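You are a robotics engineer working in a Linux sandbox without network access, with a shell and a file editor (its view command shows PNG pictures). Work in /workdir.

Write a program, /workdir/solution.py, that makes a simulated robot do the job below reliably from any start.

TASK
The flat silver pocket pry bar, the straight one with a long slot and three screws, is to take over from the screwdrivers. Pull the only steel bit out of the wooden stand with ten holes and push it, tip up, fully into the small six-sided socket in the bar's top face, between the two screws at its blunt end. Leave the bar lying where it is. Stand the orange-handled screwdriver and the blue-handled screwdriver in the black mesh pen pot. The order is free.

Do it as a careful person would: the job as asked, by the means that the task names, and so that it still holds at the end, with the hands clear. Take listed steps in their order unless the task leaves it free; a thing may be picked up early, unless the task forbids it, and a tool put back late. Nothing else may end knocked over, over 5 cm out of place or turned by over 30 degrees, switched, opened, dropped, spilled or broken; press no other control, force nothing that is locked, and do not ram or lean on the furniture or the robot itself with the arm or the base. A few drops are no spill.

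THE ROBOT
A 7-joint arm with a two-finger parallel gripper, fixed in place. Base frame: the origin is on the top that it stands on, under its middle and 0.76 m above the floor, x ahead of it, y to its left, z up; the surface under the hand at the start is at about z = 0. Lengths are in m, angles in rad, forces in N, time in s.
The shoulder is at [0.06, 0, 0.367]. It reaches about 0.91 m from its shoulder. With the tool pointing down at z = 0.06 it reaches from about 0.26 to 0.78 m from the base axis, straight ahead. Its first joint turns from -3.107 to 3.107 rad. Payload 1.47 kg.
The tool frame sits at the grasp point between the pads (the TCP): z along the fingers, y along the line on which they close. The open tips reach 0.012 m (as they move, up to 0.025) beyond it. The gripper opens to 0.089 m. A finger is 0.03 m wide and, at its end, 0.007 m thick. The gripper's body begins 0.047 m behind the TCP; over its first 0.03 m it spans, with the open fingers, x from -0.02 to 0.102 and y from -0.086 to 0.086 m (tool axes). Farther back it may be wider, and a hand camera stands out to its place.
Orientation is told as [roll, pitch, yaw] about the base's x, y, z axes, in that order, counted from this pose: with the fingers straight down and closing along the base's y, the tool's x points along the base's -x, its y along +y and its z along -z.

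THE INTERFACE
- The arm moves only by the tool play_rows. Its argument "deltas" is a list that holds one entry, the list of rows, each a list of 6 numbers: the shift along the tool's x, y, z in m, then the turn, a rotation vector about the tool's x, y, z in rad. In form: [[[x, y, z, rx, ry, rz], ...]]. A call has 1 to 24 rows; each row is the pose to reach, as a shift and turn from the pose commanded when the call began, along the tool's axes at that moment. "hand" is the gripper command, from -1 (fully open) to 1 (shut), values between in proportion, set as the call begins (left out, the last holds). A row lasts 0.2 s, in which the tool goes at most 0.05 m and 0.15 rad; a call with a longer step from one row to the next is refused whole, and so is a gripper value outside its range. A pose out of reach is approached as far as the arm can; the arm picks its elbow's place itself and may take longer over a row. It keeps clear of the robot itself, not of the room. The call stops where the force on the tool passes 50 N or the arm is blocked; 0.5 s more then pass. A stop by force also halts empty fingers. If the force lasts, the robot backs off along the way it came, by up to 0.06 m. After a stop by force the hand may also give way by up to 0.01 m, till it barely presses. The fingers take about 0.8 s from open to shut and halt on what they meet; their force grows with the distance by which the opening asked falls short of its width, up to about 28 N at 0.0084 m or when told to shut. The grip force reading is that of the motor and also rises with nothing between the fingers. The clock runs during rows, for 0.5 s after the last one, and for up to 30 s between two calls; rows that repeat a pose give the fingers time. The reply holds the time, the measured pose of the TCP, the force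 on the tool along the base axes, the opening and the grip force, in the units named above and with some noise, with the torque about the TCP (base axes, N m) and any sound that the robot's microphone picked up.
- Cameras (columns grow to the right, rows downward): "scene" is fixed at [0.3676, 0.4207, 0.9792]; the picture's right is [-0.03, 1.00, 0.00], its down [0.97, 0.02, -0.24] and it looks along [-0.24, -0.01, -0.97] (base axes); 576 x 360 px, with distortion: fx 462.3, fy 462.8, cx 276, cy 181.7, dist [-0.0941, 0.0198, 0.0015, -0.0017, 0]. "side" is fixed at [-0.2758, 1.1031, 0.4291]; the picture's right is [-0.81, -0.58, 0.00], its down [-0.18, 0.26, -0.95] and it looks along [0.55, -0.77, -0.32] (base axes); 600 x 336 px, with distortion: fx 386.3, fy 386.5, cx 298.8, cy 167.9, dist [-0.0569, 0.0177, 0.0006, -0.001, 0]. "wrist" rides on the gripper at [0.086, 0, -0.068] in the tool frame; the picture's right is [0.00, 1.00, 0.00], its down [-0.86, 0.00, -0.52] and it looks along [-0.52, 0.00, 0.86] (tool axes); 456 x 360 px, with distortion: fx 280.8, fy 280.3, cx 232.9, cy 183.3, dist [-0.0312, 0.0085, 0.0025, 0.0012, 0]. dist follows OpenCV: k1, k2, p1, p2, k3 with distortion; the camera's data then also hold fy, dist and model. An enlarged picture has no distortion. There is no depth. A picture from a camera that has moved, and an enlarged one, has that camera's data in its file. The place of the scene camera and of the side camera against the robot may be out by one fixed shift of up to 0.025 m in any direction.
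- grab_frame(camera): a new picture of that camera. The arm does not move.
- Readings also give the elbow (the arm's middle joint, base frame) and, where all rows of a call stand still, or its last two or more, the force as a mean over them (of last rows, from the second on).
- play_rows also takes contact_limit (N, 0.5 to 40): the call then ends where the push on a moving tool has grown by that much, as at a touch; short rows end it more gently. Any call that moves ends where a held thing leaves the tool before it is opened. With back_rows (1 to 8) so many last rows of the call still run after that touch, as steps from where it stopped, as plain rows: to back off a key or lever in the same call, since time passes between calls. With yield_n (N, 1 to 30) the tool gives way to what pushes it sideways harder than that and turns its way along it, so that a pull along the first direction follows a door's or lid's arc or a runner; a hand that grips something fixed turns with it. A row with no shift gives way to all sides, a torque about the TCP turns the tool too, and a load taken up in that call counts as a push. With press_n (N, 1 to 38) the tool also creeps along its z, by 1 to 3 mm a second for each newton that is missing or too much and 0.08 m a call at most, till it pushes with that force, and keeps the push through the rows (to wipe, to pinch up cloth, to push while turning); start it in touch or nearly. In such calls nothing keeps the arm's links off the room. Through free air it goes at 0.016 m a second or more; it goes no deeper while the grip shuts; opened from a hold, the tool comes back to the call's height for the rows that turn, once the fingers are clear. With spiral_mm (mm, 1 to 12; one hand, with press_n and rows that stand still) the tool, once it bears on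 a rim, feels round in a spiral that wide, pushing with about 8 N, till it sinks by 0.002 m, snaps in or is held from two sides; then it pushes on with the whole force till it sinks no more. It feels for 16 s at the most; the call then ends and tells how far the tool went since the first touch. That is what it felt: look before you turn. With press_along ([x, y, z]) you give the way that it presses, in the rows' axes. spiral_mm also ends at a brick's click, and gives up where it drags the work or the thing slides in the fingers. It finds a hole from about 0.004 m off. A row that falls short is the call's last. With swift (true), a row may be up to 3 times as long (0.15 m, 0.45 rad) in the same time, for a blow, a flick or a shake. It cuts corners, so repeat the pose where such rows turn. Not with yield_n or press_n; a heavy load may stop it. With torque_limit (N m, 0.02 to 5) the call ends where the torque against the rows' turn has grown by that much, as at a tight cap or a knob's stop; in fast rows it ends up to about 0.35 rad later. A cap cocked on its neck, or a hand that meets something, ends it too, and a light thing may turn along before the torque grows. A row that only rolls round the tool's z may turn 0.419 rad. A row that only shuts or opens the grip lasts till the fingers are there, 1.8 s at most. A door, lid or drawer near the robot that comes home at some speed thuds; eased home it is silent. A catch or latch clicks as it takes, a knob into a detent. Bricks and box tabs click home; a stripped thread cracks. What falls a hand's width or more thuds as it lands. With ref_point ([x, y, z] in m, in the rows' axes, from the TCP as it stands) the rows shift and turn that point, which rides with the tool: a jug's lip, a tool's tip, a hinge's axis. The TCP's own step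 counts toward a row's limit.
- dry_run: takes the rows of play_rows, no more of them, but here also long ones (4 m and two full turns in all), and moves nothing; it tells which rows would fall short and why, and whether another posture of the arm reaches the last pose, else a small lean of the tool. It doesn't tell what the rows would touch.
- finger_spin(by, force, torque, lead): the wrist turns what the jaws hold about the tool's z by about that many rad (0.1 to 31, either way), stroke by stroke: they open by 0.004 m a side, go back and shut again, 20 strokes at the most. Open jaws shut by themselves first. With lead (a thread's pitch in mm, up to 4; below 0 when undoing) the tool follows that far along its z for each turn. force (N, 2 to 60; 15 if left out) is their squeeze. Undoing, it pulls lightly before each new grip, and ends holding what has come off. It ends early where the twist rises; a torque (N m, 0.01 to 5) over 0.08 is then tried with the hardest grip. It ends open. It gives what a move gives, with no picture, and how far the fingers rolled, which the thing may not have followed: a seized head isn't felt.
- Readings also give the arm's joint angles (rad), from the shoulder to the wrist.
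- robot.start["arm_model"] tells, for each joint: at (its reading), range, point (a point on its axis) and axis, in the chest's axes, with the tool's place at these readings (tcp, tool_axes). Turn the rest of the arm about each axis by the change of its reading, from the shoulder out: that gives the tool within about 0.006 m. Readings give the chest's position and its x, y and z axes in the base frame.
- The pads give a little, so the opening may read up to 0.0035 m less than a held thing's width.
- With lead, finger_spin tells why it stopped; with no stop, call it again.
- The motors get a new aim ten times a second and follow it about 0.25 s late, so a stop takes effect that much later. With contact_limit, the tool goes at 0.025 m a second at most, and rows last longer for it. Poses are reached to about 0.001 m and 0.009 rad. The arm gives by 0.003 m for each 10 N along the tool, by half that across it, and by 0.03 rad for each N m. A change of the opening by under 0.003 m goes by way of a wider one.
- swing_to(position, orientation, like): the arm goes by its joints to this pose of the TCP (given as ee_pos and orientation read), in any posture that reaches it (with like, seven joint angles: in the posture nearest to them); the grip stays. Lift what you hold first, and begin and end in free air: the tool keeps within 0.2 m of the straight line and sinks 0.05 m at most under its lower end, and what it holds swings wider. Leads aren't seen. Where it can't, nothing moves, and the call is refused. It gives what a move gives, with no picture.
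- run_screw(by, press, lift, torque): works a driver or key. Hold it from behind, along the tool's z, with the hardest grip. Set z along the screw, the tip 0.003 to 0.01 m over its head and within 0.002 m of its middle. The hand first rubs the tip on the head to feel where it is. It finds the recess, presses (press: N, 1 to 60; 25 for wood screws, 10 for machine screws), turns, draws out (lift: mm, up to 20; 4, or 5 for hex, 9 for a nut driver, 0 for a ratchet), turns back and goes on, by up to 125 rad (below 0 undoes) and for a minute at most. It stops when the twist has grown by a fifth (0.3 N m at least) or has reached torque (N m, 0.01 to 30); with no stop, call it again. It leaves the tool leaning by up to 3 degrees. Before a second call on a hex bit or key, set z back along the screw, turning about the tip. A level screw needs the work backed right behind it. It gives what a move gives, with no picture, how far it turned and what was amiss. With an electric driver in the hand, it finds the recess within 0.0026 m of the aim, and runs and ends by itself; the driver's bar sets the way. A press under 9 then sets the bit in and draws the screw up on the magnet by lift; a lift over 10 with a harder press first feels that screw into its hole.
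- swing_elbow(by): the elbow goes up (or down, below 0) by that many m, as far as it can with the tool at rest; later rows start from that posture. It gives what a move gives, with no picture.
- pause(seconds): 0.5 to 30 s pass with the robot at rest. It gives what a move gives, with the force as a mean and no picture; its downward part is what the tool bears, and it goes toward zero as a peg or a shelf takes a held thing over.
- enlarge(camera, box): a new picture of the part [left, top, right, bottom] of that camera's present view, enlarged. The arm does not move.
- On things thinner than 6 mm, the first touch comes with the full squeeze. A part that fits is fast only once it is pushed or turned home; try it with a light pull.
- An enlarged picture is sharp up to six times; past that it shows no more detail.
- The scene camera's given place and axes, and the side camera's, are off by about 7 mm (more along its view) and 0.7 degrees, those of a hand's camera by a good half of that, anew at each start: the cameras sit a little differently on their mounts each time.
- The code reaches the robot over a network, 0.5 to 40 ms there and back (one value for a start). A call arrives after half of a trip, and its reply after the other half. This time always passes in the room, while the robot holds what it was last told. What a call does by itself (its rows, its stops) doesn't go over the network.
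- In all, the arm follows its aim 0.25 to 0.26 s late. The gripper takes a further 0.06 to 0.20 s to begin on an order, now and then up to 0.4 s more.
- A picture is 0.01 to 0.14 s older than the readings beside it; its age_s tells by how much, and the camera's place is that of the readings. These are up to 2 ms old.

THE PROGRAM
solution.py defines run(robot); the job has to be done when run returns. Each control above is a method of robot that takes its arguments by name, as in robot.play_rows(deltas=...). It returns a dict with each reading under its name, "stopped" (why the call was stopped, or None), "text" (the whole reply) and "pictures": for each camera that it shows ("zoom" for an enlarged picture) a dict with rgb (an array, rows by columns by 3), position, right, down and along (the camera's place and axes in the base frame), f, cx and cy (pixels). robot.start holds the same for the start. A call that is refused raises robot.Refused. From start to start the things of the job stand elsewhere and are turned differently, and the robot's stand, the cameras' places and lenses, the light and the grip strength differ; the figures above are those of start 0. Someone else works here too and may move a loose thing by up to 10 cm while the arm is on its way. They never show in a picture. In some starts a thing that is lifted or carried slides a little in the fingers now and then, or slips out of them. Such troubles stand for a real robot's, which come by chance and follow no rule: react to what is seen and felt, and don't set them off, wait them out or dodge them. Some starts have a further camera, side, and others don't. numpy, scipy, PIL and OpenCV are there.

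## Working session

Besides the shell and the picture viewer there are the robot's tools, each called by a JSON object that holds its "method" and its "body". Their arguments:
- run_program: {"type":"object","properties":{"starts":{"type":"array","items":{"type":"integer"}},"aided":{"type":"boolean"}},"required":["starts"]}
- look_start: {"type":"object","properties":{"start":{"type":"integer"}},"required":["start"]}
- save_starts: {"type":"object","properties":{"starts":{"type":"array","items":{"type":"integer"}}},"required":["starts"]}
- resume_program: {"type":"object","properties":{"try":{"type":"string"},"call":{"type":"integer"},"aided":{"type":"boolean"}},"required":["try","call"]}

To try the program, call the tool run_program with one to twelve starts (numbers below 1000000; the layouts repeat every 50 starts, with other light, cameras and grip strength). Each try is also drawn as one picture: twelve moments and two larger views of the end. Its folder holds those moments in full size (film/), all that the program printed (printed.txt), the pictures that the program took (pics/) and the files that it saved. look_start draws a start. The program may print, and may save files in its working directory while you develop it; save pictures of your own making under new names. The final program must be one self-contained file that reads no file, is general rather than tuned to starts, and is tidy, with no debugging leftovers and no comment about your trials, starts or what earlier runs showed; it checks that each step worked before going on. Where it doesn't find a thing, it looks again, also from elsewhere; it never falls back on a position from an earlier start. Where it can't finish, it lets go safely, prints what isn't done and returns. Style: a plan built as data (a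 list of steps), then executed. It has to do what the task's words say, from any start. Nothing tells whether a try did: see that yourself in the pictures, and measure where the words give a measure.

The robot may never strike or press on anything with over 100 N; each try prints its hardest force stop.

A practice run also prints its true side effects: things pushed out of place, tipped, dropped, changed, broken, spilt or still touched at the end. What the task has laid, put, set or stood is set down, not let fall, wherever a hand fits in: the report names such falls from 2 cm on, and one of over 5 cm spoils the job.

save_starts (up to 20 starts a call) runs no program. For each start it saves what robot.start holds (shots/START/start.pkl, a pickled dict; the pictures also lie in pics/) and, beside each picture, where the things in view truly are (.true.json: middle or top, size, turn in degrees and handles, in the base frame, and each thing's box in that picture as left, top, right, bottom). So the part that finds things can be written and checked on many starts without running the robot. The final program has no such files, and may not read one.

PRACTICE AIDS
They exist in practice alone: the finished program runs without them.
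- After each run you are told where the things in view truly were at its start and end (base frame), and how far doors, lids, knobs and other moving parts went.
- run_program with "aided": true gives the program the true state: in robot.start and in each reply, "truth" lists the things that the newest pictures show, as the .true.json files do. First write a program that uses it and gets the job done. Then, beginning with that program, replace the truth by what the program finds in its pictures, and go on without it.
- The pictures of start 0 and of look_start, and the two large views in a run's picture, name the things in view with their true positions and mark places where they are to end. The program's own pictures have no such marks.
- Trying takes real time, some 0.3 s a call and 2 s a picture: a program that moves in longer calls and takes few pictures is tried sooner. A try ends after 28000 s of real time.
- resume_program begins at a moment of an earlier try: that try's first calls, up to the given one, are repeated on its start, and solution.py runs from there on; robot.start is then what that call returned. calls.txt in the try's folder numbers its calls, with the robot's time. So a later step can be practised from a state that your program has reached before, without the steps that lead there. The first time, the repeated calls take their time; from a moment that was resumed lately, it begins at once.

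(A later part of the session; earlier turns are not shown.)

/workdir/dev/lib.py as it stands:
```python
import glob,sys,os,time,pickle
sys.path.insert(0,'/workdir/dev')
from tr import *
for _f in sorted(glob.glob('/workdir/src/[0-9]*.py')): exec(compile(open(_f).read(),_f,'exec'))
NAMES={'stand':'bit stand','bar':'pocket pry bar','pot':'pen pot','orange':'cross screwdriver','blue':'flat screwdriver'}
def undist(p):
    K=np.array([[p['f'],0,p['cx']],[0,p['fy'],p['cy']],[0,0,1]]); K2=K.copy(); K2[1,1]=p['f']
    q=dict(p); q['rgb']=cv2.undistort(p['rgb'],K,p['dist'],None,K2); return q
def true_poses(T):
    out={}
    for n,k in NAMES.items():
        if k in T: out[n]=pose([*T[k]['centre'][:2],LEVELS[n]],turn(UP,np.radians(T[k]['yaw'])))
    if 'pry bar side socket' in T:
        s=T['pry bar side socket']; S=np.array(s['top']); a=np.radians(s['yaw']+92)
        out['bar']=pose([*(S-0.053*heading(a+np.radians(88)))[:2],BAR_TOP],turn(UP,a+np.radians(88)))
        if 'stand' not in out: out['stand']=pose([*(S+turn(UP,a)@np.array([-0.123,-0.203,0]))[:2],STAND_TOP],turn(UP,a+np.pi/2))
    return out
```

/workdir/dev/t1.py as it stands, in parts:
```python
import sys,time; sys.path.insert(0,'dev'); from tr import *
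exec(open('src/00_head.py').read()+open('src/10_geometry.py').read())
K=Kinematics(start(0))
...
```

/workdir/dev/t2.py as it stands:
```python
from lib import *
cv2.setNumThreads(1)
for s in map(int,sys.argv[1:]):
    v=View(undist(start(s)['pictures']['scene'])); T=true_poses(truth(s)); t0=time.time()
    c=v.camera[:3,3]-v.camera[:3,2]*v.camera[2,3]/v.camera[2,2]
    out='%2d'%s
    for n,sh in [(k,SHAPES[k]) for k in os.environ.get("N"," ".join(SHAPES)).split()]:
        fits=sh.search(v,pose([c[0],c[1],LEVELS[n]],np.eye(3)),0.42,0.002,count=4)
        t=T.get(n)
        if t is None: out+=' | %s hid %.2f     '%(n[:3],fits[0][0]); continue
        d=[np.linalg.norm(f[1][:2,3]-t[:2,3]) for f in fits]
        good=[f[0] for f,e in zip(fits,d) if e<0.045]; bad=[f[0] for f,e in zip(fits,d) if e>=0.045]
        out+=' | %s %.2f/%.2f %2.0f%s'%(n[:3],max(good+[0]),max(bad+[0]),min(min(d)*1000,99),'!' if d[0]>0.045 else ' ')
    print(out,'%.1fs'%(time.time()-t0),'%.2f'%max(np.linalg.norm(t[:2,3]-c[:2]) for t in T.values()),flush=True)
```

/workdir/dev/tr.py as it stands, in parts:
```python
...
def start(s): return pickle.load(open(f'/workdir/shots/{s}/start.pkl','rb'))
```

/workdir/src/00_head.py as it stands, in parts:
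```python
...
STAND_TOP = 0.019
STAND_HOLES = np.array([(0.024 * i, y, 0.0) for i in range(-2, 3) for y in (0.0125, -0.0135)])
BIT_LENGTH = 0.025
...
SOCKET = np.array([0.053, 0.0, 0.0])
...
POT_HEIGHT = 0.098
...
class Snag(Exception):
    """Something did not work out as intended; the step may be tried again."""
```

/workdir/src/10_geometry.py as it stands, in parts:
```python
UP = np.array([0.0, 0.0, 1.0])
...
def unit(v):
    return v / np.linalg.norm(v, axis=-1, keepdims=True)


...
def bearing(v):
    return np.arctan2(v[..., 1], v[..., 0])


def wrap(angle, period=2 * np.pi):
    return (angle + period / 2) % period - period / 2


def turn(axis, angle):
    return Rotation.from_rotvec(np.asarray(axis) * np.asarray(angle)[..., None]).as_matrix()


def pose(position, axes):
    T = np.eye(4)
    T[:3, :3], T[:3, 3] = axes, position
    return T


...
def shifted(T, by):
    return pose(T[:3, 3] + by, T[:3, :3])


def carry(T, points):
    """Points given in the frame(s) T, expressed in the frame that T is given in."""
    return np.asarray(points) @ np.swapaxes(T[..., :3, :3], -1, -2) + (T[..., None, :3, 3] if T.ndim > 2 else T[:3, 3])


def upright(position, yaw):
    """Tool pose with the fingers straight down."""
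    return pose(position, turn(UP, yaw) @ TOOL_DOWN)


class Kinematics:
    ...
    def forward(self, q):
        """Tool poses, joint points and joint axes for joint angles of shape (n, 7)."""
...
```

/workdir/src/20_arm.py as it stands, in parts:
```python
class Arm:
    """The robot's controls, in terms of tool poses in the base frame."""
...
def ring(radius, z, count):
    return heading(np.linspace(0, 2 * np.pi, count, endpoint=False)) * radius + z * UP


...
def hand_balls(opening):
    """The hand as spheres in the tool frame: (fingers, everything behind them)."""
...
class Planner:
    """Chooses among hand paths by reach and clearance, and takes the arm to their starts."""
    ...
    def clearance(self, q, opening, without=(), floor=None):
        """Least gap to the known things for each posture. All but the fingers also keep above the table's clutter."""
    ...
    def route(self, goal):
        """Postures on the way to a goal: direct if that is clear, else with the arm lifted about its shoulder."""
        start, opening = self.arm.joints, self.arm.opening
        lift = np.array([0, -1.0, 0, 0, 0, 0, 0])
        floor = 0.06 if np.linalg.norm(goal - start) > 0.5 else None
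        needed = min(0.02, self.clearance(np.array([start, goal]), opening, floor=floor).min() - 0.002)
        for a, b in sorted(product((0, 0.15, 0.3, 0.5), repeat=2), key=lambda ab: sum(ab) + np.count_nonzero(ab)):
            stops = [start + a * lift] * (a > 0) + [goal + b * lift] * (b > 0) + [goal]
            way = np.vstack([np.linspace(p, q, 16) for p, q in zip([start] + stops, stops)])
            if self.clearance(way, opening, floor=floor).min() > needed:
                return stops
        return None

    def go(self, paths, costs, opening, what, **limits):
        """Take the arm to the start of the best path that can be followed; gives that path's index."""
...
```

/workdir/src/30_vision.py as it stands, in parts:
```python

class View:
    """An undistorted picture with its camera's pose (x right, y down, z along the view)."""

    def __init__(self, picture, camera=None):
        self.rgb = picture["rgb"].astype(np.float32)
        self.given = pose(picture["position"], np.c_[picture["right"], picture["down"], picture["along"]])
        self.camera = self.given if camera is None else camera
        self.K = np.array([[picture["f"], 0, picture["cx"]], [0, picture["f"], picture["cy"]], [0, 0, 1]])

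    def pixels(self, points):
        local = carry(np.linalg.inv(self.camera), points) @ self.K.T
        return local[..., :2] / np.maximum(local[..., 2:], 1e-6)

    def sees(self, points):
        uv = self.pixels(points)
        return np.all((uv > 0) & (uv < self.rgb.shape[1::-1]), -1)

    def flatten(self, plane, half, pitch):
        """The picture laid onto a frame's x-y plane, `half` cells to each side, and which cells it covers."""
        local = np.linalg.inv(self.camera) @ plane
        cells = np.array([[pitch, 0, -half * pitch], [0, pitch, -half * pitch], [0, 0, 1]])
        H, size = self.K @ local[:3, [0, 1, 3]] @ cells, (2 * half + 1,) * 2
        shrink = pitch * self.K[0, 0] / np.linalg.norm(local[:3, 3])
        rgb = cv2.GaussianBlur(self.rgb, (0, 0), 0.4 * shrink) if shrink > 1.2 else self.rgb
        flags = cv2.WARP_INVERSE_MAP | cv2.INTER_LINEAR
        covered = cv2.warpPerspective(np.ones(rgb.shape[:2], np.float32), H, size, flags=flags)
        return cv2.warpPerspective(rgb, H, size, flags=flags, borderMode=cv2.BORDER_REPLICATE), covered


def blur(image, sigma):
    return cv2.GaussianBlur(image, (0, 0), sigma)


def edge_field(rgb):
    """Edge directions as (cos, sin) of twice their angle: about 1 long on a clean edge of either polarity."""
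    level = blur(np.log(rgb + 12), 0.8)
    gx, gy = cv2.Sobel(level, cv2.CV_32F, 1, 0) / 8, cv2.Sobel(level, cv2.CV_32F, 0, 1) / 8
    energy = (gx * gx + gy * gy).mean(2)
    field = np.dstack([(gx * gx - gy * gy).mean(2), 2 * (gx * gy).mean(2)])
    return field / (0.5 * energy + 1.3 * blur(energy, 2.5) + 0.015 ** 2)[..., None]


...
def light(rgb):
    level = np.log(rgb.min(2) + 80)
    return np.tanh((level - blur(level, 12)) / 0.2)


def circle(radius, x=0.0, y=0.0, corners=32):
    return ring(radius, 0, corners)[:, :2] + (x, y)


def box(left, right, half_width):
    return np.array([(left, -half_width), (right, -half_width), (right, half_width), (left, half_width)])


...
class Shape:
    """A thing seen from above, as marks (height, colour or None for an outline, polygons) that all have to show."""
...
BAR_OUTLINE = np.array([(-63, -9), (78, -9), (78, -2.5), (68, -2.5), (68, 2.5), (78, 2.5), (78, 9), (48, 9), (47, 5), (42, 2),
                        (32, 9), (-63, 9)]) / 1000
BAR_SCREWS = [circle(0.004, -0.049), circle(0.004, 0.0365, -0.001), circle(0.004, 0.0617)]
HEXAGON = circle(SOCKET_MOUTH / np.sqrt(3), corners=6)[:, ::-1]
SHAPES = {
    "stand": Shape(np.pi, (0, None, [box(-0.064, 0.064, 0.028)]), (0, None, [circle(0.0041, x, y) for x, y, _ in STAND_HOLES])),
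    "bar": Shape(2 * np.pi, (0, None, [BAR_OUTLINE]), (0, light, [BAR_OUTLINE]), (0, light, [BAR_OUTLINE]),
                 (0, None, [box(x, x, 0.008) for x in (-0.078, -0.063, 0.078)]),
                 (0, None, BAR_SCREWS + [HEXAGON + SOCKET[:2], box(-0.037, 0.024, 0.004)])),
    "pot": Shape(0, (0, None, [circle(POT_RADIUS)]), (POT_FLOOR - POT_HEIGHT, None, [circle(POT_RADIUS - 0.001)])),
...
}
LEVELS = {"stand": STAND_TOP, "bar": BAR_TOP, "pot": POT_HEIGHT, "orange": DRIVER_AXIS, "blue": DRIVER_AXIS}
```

```bash
cd /workdir; python3 - <<'E'
s=open('src/30_vision.py').read()
s=s.replace('''    level = np.log(rgb.min(2) + 80)
    return np.tanh((level - blur(level, 12)) / 0.2)
''','''    level = rgb.min(2)
    return np.tanh((level - blur(level, 12)) / 40)
''')
s=s.replace('''(0, None, [BAR_OUTLINE]), (0, light, [BAR_OUTLINE]), (0, light, [BAR_OUTLINE]),''','''(0, None, [BAR_OUTLINE]), (0, light, [box(-0.063, 0.007, 0.009)]),
                 (0, light, [box(0.007, 0.078, 0.009)]),''')
s=s.replace("0.015 ** 2","0.012 ** 2").replace("np.log(rgb + 12)","np.sqrt(rgb + 6) / 4.5")
open('src/30_vision.py','w').write(s)
E
cd dev; export OMP_NUM_THREADS=1 OPENBLAS_NUM_THREADS=1; (timeout 500 python3 t2.py $(seq 0 17) > o1.txt &  timeout 500 python3 t2.py $(seq 18 34) > o2.txt; wait); cat o1.txt o2.txt | cut -c1-110
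```

```text
 0 | sta 0.73/0.38 12  | bar 0.54/0.32 13  | pot 0.63/0.20 12  | ora 0.65/0.40 12  | blu 0.58/0.43 12  8.5s 0.
 1 | sta 0.69/0.36  8  | bar 0.44/0.30  9  | pot 0.64/0.23  8  | ora 0.51/0.30  9  | blu 0.47/0.29  8  7.7s 0.
 2 | sta 0.69/0.35 14  | bar 0.49/0.36 14  | pot 0.44/0.21 14  | ora 0.57/0.35 12  | blu 0.47/0.19 11  8.2s 0.
 3 | sta 0.70/0.38 13  | bar 0.42/0.34  8  | pot 0.53/0.28 11  | ora 0.57/0.27 11  | blu 0.49/0.29  7  7.9s 0.
 4 | sta 0.47/0.32 11  | bar 0.44/0.38  9  | pot 0.00/0.30 99! | ora 0.50/0.26 14  | blu 0.35/0.23 18  7.8s 0.
 5 | sta 0.60/0.33  9  | bar 0.42/0.43  8! | pot 0.33/0.25 10  | ora 0.56/0.34  8  | blu 0.54/0.34  8  8.4s 0.
 6 | sta 0.63/0.32 13  | bar 0.49/0.27 10  | pot 0.51/0.25  8  | ora 0.54/0.34 14  | blu 0.29/0.17  9  8.3s 0.
 7 | sta 0.81/0.42  8  | bar 0.46/0.37  9  | pot 0.47/0.25  7  | ora 0.61/0.32  9  | blu 0.54/0.36 12  7.7s 0.
 8 | sta 0.62/0.33 15  | bar 0.45/0.44 14  | pot 0.48/0.23 15  | ora 0.62/0.28 10  | blu 0.57/0.34 14  7.6s 0.
 9 | sta 0.62/0.28 20  | bar 0.56/0.41 23  | pot 0.41/0.25 22  | ora 0.60/0.25 24  | blu 0.45/0.23 24  7.7s 0.
10 | sta 0.70/0.35 19  | bar 0.47/0.37 18  | pot 0.60/0.34 19  | ora 0.61/0.49 19  | blu 0.50/0.25 18  7.5s 0.
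11 | sta 0.61/0.33 20  | bar 0.48/0.31 22  | pot 0.39/0.25 22  | ora 0.66/0.35 24  | blu 0.62/0.31 23  8.6s 0.
12 | sta 0.80/0.41  6  | bar 0.51/0.37  9  | pot 0.66/0.26  7  | ora 0.54/0.36 11  | blu 0.49/0.25 10  8.3s 0.
13 | sta 0.60/0.36 10  | bar 0.49/0.38  9  | pot 0.32/0.28  7  | ora 0.65/0.35  8  | blu 0.46/0.29  8  8.2s 0.
14 | sta 0.53/0.24 24  | bar 0.48/0.37 18  | pot 0.51/0.21 18  | ora 0.62/0.36 17  | blu 0.40/0.18 16  8.8s 0.
15 | sta 0.61/0.33  8  | bar 0.47/0.34  6  | pot 0.40/0.23  6  | ora 0.65/0.32  6  | blu 0.48/0.17  4  8.8s 0.
16 | sta 0.48/0.28 15  | bar 0.43/0.39 12  | pot 0.56/0.24  8  | ora 0.48/0.31 14  | blu 0.54/0.34 13  8.3s 0.
17 | sta 0.28/0.23 24  | bar 0.28/0.38 24! | pot 0.49/0.21 24  | ora 0.60/0.34 24  | blu 0.41/0.32 22  8.3s 0.
18 | sta 0.63/0.36 27  | bar 0.47/0.38 23  | pot 0.46/0.25 23  | ora 0.61/0.37 24  | blu 0.40/0.19 24  8.4s 0.
19 | sta 0.59/0.34 26  | bar 0.46/0.39 22  | pot 0.57/0.25 19  | ora 0.44/0.24 26  | blu 0.38/0.34 20  8.2s 0.
20 | sta 0.71/0.34 16  | bar 0.00/0.47 99! | pot 0.47/0.19 19  | ora 0.62/0.41 26  | blu 0.38/0.26 16  7.6s 0.
21 | sta 0.66/0.35 12  | bar 0.53/0.35 11  | pot 0.59/0.23 14  | ora 0.55/0.33  7  | blu 0.64/0.34 11  7.6s 0.
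22 | sta 0.66/0.36 12  | bar 0.41/0.30 12  | pot 0.46/0.22  8  | ora 0.57/0.40 13  | blu 0.50/0.23 12  8.0s 0.
23 | sta 0.55/0.28 17  | bar 0.49/0.39 20  | pot 0.54/0.30 13  | ora 0.61/0.34 23  | blu 0.49/0.29 17  8.5s 0.
24 | sta 0.64/0.35 10  | bar 0.51/0.36  7  | pot 0.48/0.29 10  | ora 0.66/0.42  3  | blu 0.50/0.33  9  8.0s 0.
25 | sta 0.62/0.32  9  | bar 0.54/0.36 11  | pot 0.47/0.22 10  | ora 0.67/0.31  9  | blu 0.54/0.37 12  8.4s 0.
26 | sta 0.64/0.35 25  | bar 0.57/0.33 19  | pot 0.61/0.22 21  | ora 0.63/0.36 24  | blu 0.41/0.22 19  7.9s 0.
27 | sta 0.58/0.31 12  | bar 0.45/0.34 30  | pot 0.53/0.24 15  | ora 0.60/0.39 14  | blu 0.41/0.29 17  8.1s 0.
28 | sta 0.63/0.34  5  | bar 0.49/0.36 12  | pot 0.48/0.23 10  | ora 0.59/0.37 13  | blu 0.34/0.19 16  8.3s 0.
29 | sta 0.77/0.37 32  | bar 0.54/0.41 31  | pot 0.51/0.26 28  | ora 0.60/0.29 31  | blu 0.65/0.34 31  9.0s 0.
30 | sta 0.73/0.38  5  | bar 0.49/0.32  3  | pot 0.55/0.22  8  | ora 0.67/0.28  4  | blu 0.22/0.19  3  8.2s 0.
31 | sta 0.62/0.32 28  | bar 0.44/0.37 29  | pot 0.62/0.24 25  | ora 0.63/0.39 30  | blu 0.29/0.21 31  7.8s 0.
32 | sta 0.77/0.42  6  | bar 0.46/0.32  4  | pot 0.51/0.23  5  | ora 0.62/0.40  5  | blu 0.57/0.26  5  8.2s 0.
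33 | sta 0.71/0.41  8  | bar 0.52/0.38  8  | pot 0.51/0.24 10  | ora 0.59/0.28 13  | blu 0.47/0.41  9  9.1s 0.
34 | sta 0.76/0.35  6  | bar 0.45/0.35 10  | pot 0.53/0.29  2  | ora 0.57/0.26  9  | blu 0.55/0.32  9  7.5s 0.
```

```bash
cd /workdir; python3 - <<'E'
s=open('src/30_vision.py').read()
a=s.index('class View:'); b=s.index('    def flatten')
s=s[:a]+'''def project(K, camera, points):
    local = carry(np.linalg.inv(camera), points) @ K.T
    return local[..., :2] / np.maximum(local[..., 2:], 1e-6)


class View:
    """A picture with its camera's pose (x right, y down, z along the view), as given and as corrected."""

    def __init__(self, picture, correction=np.eye(4)):
        self.rgb = picture["rgb"].astype(np.float32)
        self.size = np.array(self.rgb.shape[1::-1])
        self.given = pose(picture["position"], np.c_[picture["right"], picture["down"], picture["along"]])
        self.camera = self.given @ correction
        self.K = np.array([[picture["f"], 0, picture["cx"]], [0, picture["f"], picture["cy"]], [0, 0, 1]])

    def sees(self, point):
        return np.all(np.abs(project(self.K, self.camera, point) / self.size - 0.5) < 0.5)

'''+s[b:]
s=s.replace('''LEVELS =''','''HOLE = Shape(0, (0, None, [circle(0.0041)]))
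_star = circle(1, corners=12) * np.tile([0.0018, 0.0013], 6)[:, None]
STAR = Shape(np.pi / 3, (0, None, [_star]), (0, light, [_star]))
MOUTH = Shape(np.pi / 3, (0, None, [HEXAGON]))
BLUNT_END = Shape(2 * np.pi, (0, None, [HEXAGON]), (0, None, [screw - SOCKET[:2] for screw in BAR_SCREWS[1:]]),
                  (0, None, [np.maximum(BAR_OUTLINE, [0.03, -1]) - SOCKET[:2]]))
LEVELS =''')
open('src/30_vision.py','w').write(s)

s=open('src/00_head.py').read()
s=s.replace("for y in (0.0125, -0.0135)","for y in (0.013, -0.013)")
open('src/00_head.py','w').write(s)

s=open('src/10_geometry.py').read()
s=s.replace('''def upright(''','''def level(position, z, yaw=0.0):
    """A thing's frame, flat at a height."""
    return pose([position[0], position[1], z], turn(UP, yaw))


def onto_level(origin, through, z):
    """Where the lines from an origin through points meet a height."""
    return origin + (through - origin) * (z - origin[..., 2:]) / (through - origin)[..., 2:]


def upright(''')
open('src/10_geometry.py','w').write(s)

s=open('src/20_arm.py').read()
s=s.replace('''        floor = 0.06 if np.linalg.norm(goal - start) > 0.5 else None
        needed = min(0.02, self.clearance(np.array([start, goal]), opening, floor=floor).min() - 0.002)
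''','''        ends = np.array([start, goal])
        front = np.vstack([hand_balls(opening)[0], self.load])
        lowest = (carry(self.arm.model.forward(ends)[0], front[:, :3])[..., 2] - front[:, 3]).min()
        needed = min(0.02, self.clearance(ends, opening).min() - 0.002)
        floor = min(0.07, lowest - 0.01) - needed
''')
open('src/20_arm.py','w').write(s)
E
cat > src/40_eyes.py <<'E'


SURE = {"stand": 0.45, "bar": 0.45, "pot": 0.33, "orange": 0.42, "blue": 0.36}


def corners(T, half, height=0.0):
    return carry(T, list(product((-half, half), (-half, half), (0.0, height))))


class Eyes:
    """Takes pictures, and keeps the places of the things and the wrist camera's calibration up to date."""

    def __init__(self, arm, planner):
        self.arm, self.planner, self.things = arm, planner, planner.things
        self.lenses = {name: View(picture) for name, picture in arm.robot.start["pictures"].items()}
        self.mount = np.linalg.inv(arm.pose) @ self.lenses["wrist"].given
        self.corrections = {name: np.eye(4) for name in self.lenses}
        self.area = []          # ends of the things as first found: the table between them is free of clutter
        self.potted = set()

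    def shoot(self, points=None, camera="wrist"):
        """A new picture, enlarged round the given points."""
        lens, correction = self.lenses[camera], self.corrections[camera]
        half = middle = lens.size / 2
        if points is not None:
            uv = project(lens.K, (self.arm.pose @ self.mount if camera == "wrist" else lens.given) @ correction, points)
            half = half * np.clip((np.ptp(uv, axis=0) / lens.size).max(), 1 / 6, 1)
            middle = np.clip((uv.min(0) + uv.max(0)) / 2, half, lens.size - half)
        window = np.rint(np.r_[middle - half, middle + half]).astype(int).tolist()
        return View(self.arm.robot.enlarge(camera=camera, box=window)["pictures"]["zoom"], correction)

    def look_at(self, point, distance=0.3, slant=0.0, yaw=None, aside=0.0):
        """Point the wrist camera at a place, if possible at the given slant from the vertical and the given tool yaw."""
        paths, costs = [], []
        for angle, lean, far in product(np.arange(18) * np.pi / 9, (-0.12, 0.2, 0.54, 0.8), (1.0, 1.25)):
            T = upright(np.zeros(3), angle) @ pose(np.zeros(3), turn([0, 1, 0], 0.54 - lean))
            target = carry(T @ self.mount, unit(np.array([aside, -0.12, 1.0])) * distance * far)
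            paths.append([shifted(T, point - target)])
            costs.append(abs(lean - 0.12 - slant) + (far - 1) + (0 if yaw is None else abs(wrap(angle - yaw))))
        self.planner.go(paths, costs, self.arm.opening, "look at a thing", margin=0.02, comfort=0.04)

    def confirm(self, name, guess, camera="wrist"):
        """Check a guess in an enlargement; notes the thing's pose if it is there."""
        shape = SHAPES[name]
        view = self.shoot(corners(guess, 0.8 * shape.reach + 0.02, -POT_HEIGHT * (name == "pot")), camera)
        seeds = [guess @ level([0, 0], 0, yaw) for yaw in ((0, np.pi) if name == "bar" else (0,))]
        score, fit = max((shape.search(view, seed, 0.018, 0.001, 0.08)[0] for seed in seeds), key=lambda fit: fit[0])
        if score > SURE[name]:
            self.things[name] = fit
        return score > SURE[name]

    def spot(self, name, view, centre, radius, camera="wrist", count=2):
        """Search a wide picture for a thing, nearer places first."""
        fits = SHAPES[name].search(view, level(centre, LEVELS[name]), radius, 0.002, count=count)
        fits.sort(key=lambda fit: 0.3 * np.linalg.norm(fit[1][:2, 3] - centre[:2]) - fit[0])
        return any(score > 0.5 * SURE[name] and self.confirm(name, guess, camera) for score, guess in fits)

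    def middle(self):
        """The middle of the work: among the things found, else where the scene camera looks."""
        if len(self.things) > 1:
            return np.mean([T[:3, 3] for T in self.things.values()], 0) * [1, 1, 0]
        camera = self.lenses["scene"].given
        return onto_level(camera[:3, 3], camera[:3, 3] + camera[:3, 2], 0.0)

    def survey(self, names):
        """Find things anywhere: with the scene camera, then with both cameras from several places of the arm."""
        missing = list(names)
        for offset in [None, np.zeros(3), *ring(0.16, 0, 4)]:
            if offset is not None:
                try:
                    self.look_at(self.middle() + offset, 0.45)
                except Snag:
                    continue
            for camera in ("scene",) if offset is None else ("wrist", "scene"):
                view = self.shoot(camera=camera)
                missing = [name for name in missing if not self.spot(name, view, self.middle(), 0.44, camera, 5)]
                if not missing:
                    return
        raise Snag("not found: %s" % ", ".join(missing))

    def refresh(self):
        """Update all the things that the wrist camera has in view; gives the names of those seen."""
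        view, seen = self.shoot(), set()
        for name, T in list(self.things.items()):
            if name in SHAPES and name not in self.potted and view.sees(T[:3, 3]):
                score, fit = SHAPES[name].search(view, T, 0.04, 0.0015, 0.1)[0]
                if score > SURE[name]:
                    self.things[name] = fit
                if score > SURE[name] or self.spot(name, view, T[:3, 3], 0.13):
                    seen.add(name)
        return seen

    def inspect(self, name, **how):
        """Get a thing's exact pose from close by, wherever it has gone."""
        for _ in range(3):
            if name in self.things:
                self.look_at(self.things[name][:3, 3], **how)
                if name in self.refresh() and self.confirm(name, self.things[name]):
                    return self.things[name]
            self.survey([name])
            how = dict(how, slant=0.4, yaw=bearing(-self.arm.pose[:3, 0]) + 2)
        raise Snag("the %s is not to be seen clearly" % name)

    def holes(self):
        """An enlargement of the stand, with the score and the place of each of its holes."""
        view = self.shoot(corners(self.things["stand"], 0.07, 0.02))
        score, stand = SHAPES["stand"].search(view, self.things["stand"], 0.016, 0.0007, 0.06)[0]
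        if score < SURE["stand"]:
            raise Snag("the stand is not where it was")
        self.things["stand"] = stand
        fits = [HOLE.search(view, level(hole, STAND_TOP), 0.002, 0.0003)[0] for hole in carry(stand, STAND_HOLES)]
        return view, np.array([fit[0] for fit in fits]), np.array([fit[1][:3, 3] for fit in fits])

    def calibrate(self):
        """Correct the wrist camera's pose so that the stand's holes lie in the same places from every side."""
        centre = self.inspect("stand")[:3, 3]
        sights, yaw = [self.holes()], bearing(-self.arm.pose[:3, 0])
        for side in (0, 1, -1):
            self.look_at(centre, 0.2, 0.42, yaw + 2.1 * side)
            sights.append(self.holes())
        given = np.array([view.given for view, _, _ in sights])
        rays = np.array([carry(np.linalg.inv(view.camera), places) for view, _, places in sights])
        clear = np.array([scores > 0.3 for _, scores, _ in sights])[..., None]

        def correction(x):
            return pose(x[:3], Rotation.from_rotvec(x[3:]).as_matrix())

        def misfit(x):
            cameras = given @ correction(x)
            places = onto_level(cameras[:, None, :3, 3], carry(cameras, rays), STAND_TOP)
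            mean = (places * clear).sum(0) / np.maximum(clear.sum(0), 1)
            return np.r_[(places - mean)[clear[..., 0], :2].ravel() / 0.00015, x[:3] / 0.004, x[3:] / 0.007]

        fit = least_squares(misfit, np.zeros(6), loss="soft_l1", x_scale=0.004)
        if clear.sum() < 20 or np.percentile(np.abs(fit.fun), 80) > 3:
            raise Snag("the views of the stand do not agree")
        self.corrections["wrist"] = correction(fit.x)
        return fit
E
cat > dev/wrap.py <<'E'


# ---------------------------------------------------------------- development only
import pickle, time, functools
_T = {}; _N = [0]; _LOG = open('log.txt', 'w'); _t0 = time.time(); _VIEWS = []
_NAMES = {'stand': 'bit stand', 'bar': 'pocket pry bar', 'pot': 'pen pot', 'orange': 'cross screwdriver', 'blue': 'flat screwdriver'}
def log(*a):
    print('%4.0fs #%d' % (time.time() - _t0, _N[0]), *a, file=_LOG, flush=True)
def mm(v): return np.round(np.asarray(v) * 1000, 1).tolist()
def _truth(o):
    for t in o.get('truth') or []: _T[t['name']] = t
class Spy:
    def __init__(s, r): s.r = r; s.start = r.start; s.Refused = r.Refused; _truth(r.start)
    def __getattr__(s, k):
        def call(**kw):
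            try: o = getattr(s.r, k)(**kw)
            except s.Refused as e: log('REFUSED', k, e); raise
            _truth(o)
            if k == 'enlarge': _N[0] += 1; s.last = o['pictures']['zoom']; s.truth = o.get('truth')
            elif k != 'dry_run':
                log('  ', k, {a: b for a, b in kw.items() if a in ('hand', 'contact_limit', 'press_n', 'spiral_mm')}, 't=%.1f' % o['clock'], mm(o['ee_pos']), 'w=%.1f' % (o['opening'] * 1000), 'F', o.get('mean force', o['wrist_force']), (o['stopped'] or '')[:90], *[l for l in o['text'].split('\n') if 'sound' in l or 'hear' in l])
            return o
        return call
_shoot = Eyes.shoot
def shoot(self, points=None, camera='wrist'):
    v = _shoot(self, points, camera); r = self.arm.robot
    p = dict(r.last); cv2.imwrite('v%03d.png' % _N[0], p.pop('rgb')[..., ::-1])
    _VIEWS.append(dict(n=_N[0], pic=p, camera=camera, correction=self.corrections[camera].copy(), tool=self.arm.pose, things=dict(self.things), truth=r.truth, caller=__import__('sys')._getframe(1).f_code.co_name))
    pickle.dump(_VIEWS, open('views.pkl', 'wb')); v.n = _N[0]; v.name = camera
    return v
Eyes.shoot = shoot
_search = Shape.search
def search(self, view, plane, radius, pitch, swing=np.pi, count=1):
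    fits = _search(self, view, plane, radius, pitch, swing, count)
    name = ([k for k, v in SHAPES.items() if v is self] + [k for k, v in globals().items() if v is self])[0]
    if name != 'HOLE':
        t = _T.get(_NAMES.get(name))
        log('S', name, getattr(view, 'name', ''), getattr(view, 'n', ''), 'r=%g p=%g' % (radius, pitch), *['| %.2f %s %.1f%s' % (s, mm(F[:3, 3]), np.degrees(bearing(F[:3, 0])), ' err %s' % mm(F[:2, 3] - t['centre'][:2]) if t else '') for s, F in fits[:3]])
    return fits
Shape.search = search
_init = Snag.__init__
def snag(self, *a): _init(self, *a); log('SNAG', *a)
Snag.__init__ = snag
_run = run
def run(robot):
    try: _run(Spy(robot))
    finally: print('real %.0fs, %d pictures' % (time.time() - _t0, _N[0]))
E
cat > dev/ex7.py <<'E'


def run(robot):
    arm = Arm(robot); P = Planner(arm, {}); E = Eyes(arm, P)
    E.survey(list(SHAPES))
    fit = E.calibrate(); print('cal', mm(fit.x), 'rms %.2f' % np.sqrt(np.mean(fit.fun ** 2)), len(fit.fun))
    v, sc, pl = E.holes(); log('holes', np.round(sc, 2).tolist(), mm(carry(np.linalg.inv(E.things['stand']), pl)[:, :2]))
    for h in pl: STAR.search(v, level(h, 0.035), 0.0012, 0.0002)
    for n in ('bar', 'orange', 'blue', 'pot'):
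        try:
            F = E.inspect(n); t = _T.get(_NAMES[n]); print(n, mm(F[:2, 3] - t['centre'][:2]) if t else None, end='; ')
        except Snag as e: print(n, e)
        if n == 'bar':
            S = F @ pose(SOCKET, np.eye(3)); E.look_at(S[:3, 3], 0.17, 0.42); v = E.shoot(corners(S, 0.022))
            s, G = BLUNT_END.search(v, S, 0.005, 0.0002, 0.05)[0]; s2, H = MOUTH.search(v, G, 0.001, 0.0001, 0.05)[0]
            print('socket %.2f %.2f' % (s, s2), mm(H[:2, 3] - _T['pry bar side socket']['top'][:2]), end='; ')
E
cat src/[0-4]*.py dev/ex7.py dev/wrap.py > solution.py; python3 -c "import ast;ast.parse(open('solution.py').read())"
```

```text
(no output)
```

{"method": "run_program", "body": {"starts": [0,5,6,20], "aided": true}}

```text
start 0: the program ran to its end; ended at 48 s after 39 calls; force stops 0; side effects: none; picture: runs/010_start0/film.png
truly, at the start (base frame, m): size fifteen star bit middle [0.081, 0.4, 0.023], turned 0.0 degrees; pry bar side socket top [0.217, 0.603, 0.003], turned -92.0 degrees; cross screwdriver middle [0.149, 0.638, 0.011], turned 81.0 degrees; pen pot middle [0.306, 0.411, 0.049], turned 83.0 degrees; flat screwdriver middle [0.318, 0.696, 0.011], turned 60.0 degrees; bit stand middle [0.094, 0.4, 0.01], turned -90.0 degrees; cross bit middle [0.214, 0.526, 0.006], turned -92.0 degrees; pry bar cover plate middle [0.216, 0.562, 0.008], turned -92.0 degrees; pocket pry bar middle [0.215, 0.55, 0.004], turned -92.0 degrees; flat bit middle [0.216, 0.561, 0.006], turned -92.0 degrees
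truly, at the end (base frame, m): size fifteen star bit middle [0.081, 0.4, 0.023], turned 0.0 degrees; pry bar side socket top [0.217, 0.603, 0.003], turned -92.0 degrees; cross screwdriver middle [0.149, 0.638, 0.011], turned 81.0 degrees; pen pot middle [0.306, 0.411, 0.049], turned 83.0 degrees; flat screwdriver middle [0.318, 0.696, 0.011], turned 60.0 degrees; tip-end screw middle [0.213, 0.501, 0.007], turned -92.0 degrees; cross bit middle [0.214, 0.526, 0.006], turned -92.0 degrees; bit stand middle [0.094, 0.4, 0.01], turned -90.0 degrees; pocket pry bar middle [0.215, 0.55, 0.004], turned -92.0 degrees; pry bar cover plate middle [0.216, 0.562, 0.008], turned -92.0 degrees; flat bit middle [0.216, 0.561, 0.006], turned -92.0 degrees; wristwatch middle [0.484, 0.41, 0.005], turned -93.0 degrees; notch screw middle [0.217, 0.586, 0.007], turned -92.0 degrees; threadlocker cap middle [0.535, 0.22, 0.067], turned -80.0 degrees; socket-end screw middle [0.217, 0.611, 0.007], turned -92.0 degrees; threadlocker stick middle [0.535, 0.22, 0.034], turned -80.0 degrees
cal [0.6, -0.5, 4.9, -0.7, -2.1, 7.3] rms 1.16 86
bar [0.2, 1.2]; socket 0.50 0.44 [0.4, -0.4]; orange [-1.0, -0.1]; blue [-0.8, 1.2]; pot [0.7, 2.1]; real 93s, 28 pictures

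start 5: the program crashed; ended at 20 s after 12 calls; force stops 0; side effects: none; picture: runs/010_start5/film.png
truly, at the start (base frame, m): size fifteen star bit middle [0.454, 0.55, 0.023], turned 180.0 degrees; pry bar side socket top [0.318, 0.347, 0.003], turned 88.0 degrees; cross screwdriver middle [0.301, 0.179, 0.011], turned 7.0 degrees; pen pot middle [0.206, 0.647, 0.049], turned 67.0 degrees; flat screwdriver middle [0.236, 0.325, 0.011], turned -117.0 degrees; cross bit middle [0.321, 0.424, 0.006], turned 88.0 degrees; pry bar cover plate middle [0.319, 0.388, 0.008], turned 88.0 degrees; flat bit middle [0.319, 0.389, 0.006], turned 88.0 degrees; pocket pry bar middle [0.32, 0.4, 0.004], turned 88.0 degrees; bit stand middle [0.441, 0.55, 0.01], turned 90.0 degrees; wristwatch middle [0.051, 0.54, 0.005], turned 87.0 degrees; bunch of keys middle [0.031, 0.36, 0.003], turned 120.0 degrees
truly, at the end (base frame, m): size fifteen star bit middle [0.454, 0.55, 0.023], turned 180.0 degrees; pry bar side socket top [0.318, 0.347, 0.003], turned 88.0 degrees; cross screwdriver middle [0.301, 0.179, 0.011], turned 7.0 degrees; pen pot middle [0.206, 0.647, 0.049], turned 67.0 degrees; flat screwdriver middle [0.236, 0.325, 0.011], turned -117.0 degrees; bit stand middle [0.441, 0.55, 0.01], turned 90.0 degrees; tip-end screw middle [0.322, 0.449, 0.007], turned 88.0 degrees; cross bit middle [0.321, 0.424, 0.006], turned 88.0 degrees; pocket pry bar middle [0.32, 0.4, 0.004], turned 88.0 degrees; flat bit middle [0.319, 0.389, 0.006], turned 88.0 degrees; pry bar cover plate middle [0.319, 0.388, 0.008], turned 88.0 degrees; notch screw middle [0.318, 0.364, 0.007], turned 88.0 degrees; socket-end screw middle [0.318, 0.339, 0.007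], turned 88.0 degrees; wristwatch middle [0.051, 0.54, 0.005], turned 87.0 degrees; magnetic bit handle middle [0.206, 0.885, 0.011], turned -179.0 degrees
real 44s, 10 pictures
Traceback (most recent call last):
  File "solution.py", line 726, in run
    try: _run(Spy(robot))
         ~~~~^^^^^^^^^^^^
  File "solution.py", line 670, in run
    fit = E.calibrate(); print('cal', mm(fit.x), 'rms %.2f' % np.sqrt(np.mean(fit.fun ** 2)), len(fit.fun))
  File "solution.py", line 646, in calibrate
    sights.append(self.holes())
                  ~~~~~~~~~~^^
  File "solution.py", line 635, in holes
    raise Snag("the stand is not where it was")
<run_path>.Snag: the stand is not where it was

start 6: the program ran to its end; ended at 51 s after 37 calls; force stops 0; side effects: none; picture: runs/010_start6/film.png
truly, at the start (base frame, m): size fifteen star bit middle [0.44, 0.219, 0.023], turned -45.0 degrees; pry bar side socket top [0.68, 0.266, 0.003], turned -137.0 degrees; cross screwdriver middle [0.583, 0.368, 0.011], turned 119.0 degrees; pen pot middle [0.366, 0.052, 0.049], turned 58.0 degrees; flat screwdriver middle [0.699, 0.139, 0.011], turned -3.0 degrees; threadlocker cap middle [0.534, -0.223, 0.067], turned -125.0 degrees; threadlocker stick middle [0.534, -0.223, 0.034], turned -125.0 degrees; magnetic bit handle middle [0.219, -0.127, 0.011], turned -44.0 degrees; tin lid middle [0.262, -0.332, 0.057], turned -135.0 degrees
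truly, at the end (base frame, m): size fifteen star bit middle [0.44, 0.219, 0.023], turned -45.0 degrees; pry bar side socket top [0.68, 0.266, 0.003], turned -137.0 degrees; cross screwdriver middle [0.583, 0.368, 0.011], turned 119.0 degrees; pen pot middle [0.366, 0.052, 0.049], turned 58.0 degrees; flat screwdriver middle [0.699, 0.139, 0.011], turned -3.0 degrees; bit stand middle [0.45, 0.209, 0.01], turned -135.0 degrees; magnetic bit handle middle [0.219, -0.127, 0.011], turned -44.0 degrees; threadlocker cap middle [0.534, -0.223, 0.067], turned -125.0 degrees; threadlocker stick middle [0.534, -0.223, 0.034], turned -125.0 degrees; left cross screw middle [0.15, -0.17, 0.018], turned -129.0 degrees; cross bit middle [0.624, 0.214, 0.006], turned -137.0 degrees; pocket pry bar middle [0.641, 0.23, 0.004], turned -137.0 degrees
cal [1.7, -0.1, 2.0, 4.5, 1.1, -6.1] rms 0.68 86
bar [1.0, -0.2]; socket 0.54 0.51 [-0.3, -1.1]; orange [0.8, -1.0]; blue [-1.9, -0.0]; pot [1.3, 0.2]; real 95s, 26 pictures

start 20: the program crashed; ended at 23 s after 14 calls; force stops 0; side effects: none; picture: runs/010_start20/film.png
truly, at the start (base frame, m): size fifteen star bit middle [0.296, 0.34, 0.023], turned -45.0 degrees; pry bar side socket top [0.536, 0.387, 0.003], turned -137.0 degrees; cross screwdriver middle [0.655, 0.435, 0.011], turned 6.0 degrees; pen pot middle [0.441, 0.11, 0.049], turned 58.0 degrees; flat screwdriver middle [0.487, 0.04, 0.011], turned 43.0 degrees; bit stand middle [0.305, 0.331, 0.01], turned -135.0 degrees; wristwatch middle [0.588, 0.062, 0.005], turned -138.0 degrees; cross bit middle [0.48, 0.335, 0.006], turned -137.0 degrees; magnetic bit handle middle [0.254, -0.091, 0.011], turned -44.0 degrees; pocket pry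 bar middle [0.497, 0.352, 0.004], turned -137.0 degrees; flat bit middle [0.505, 0.359, 0.006], turned -137.0 degrees
truly, at the end (base frame, m): size fifteen star bit middle [0.296, 0.34, 0.023], turned -45.0 degrees; pry bar side socket top [0.536, 0.387, 0.003], turned -137.0 degrees; cross screwdriver middle [0.655, 0.435, 0.011], turned 6.0 degrees; pen pot middle [0.441, 0.11, 0.049], turned 58.0 degrees; flat screwdriver middle [0.487, 0.04, 0.011], turned 43.0 degrees; bit stand middle [0.305, 0.331, 0.01], turned -135.0 degrees; tip-end screw middle [0.461, 0.318, 0.007], turned -137.0 degrees; cross bit middle [0.48, 0.335, 0.006], turned -137.0 degrees; pocket pry bar middle [0.497, 0.352, 0.004], turned -137.0 degrees; flat bit middle [0.505, 0.359, 0.006], turned -137.0 degrees; pry bar cover plate middle [0.506, 0.36, 0.008], turned -137.0 degrees; notch screw middle [0.524, 0.376, 0.007], turned -137.0 degrees; socket-end screw middle [0.542, 0.393, 0.007], turned -137.0 degrees; wristwatch middle [0.588, 0.062, 0.005], turned -138.0 degrees; magnetic bit handle middle [0.254, -0.091, 0.011], turned -44.0 degrees
real 55s, 12 pictures
Traceback (most recent call last):
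  File "solution.py", line 726, in run
    try: _run(Spy(robot))
         ~~~~^^^^^^^^^^^^
  File "solution.py", line 670, in run
    fit = E.calibrate(); print('cal', mm(fit.x), 'rms %.2f' % np.sqrt(np.mean(fit.fun ** 2)), len(fit.fun))
  File "solution.py", line 646, in calibrate
    sights.append(self.holes())
                  ~~~~~~~~~~^^
  File "solution.py", line 635, in holes
    raise Snag("the stand is not where it was")
<run_path>.Snag: the stand is not where it was
```

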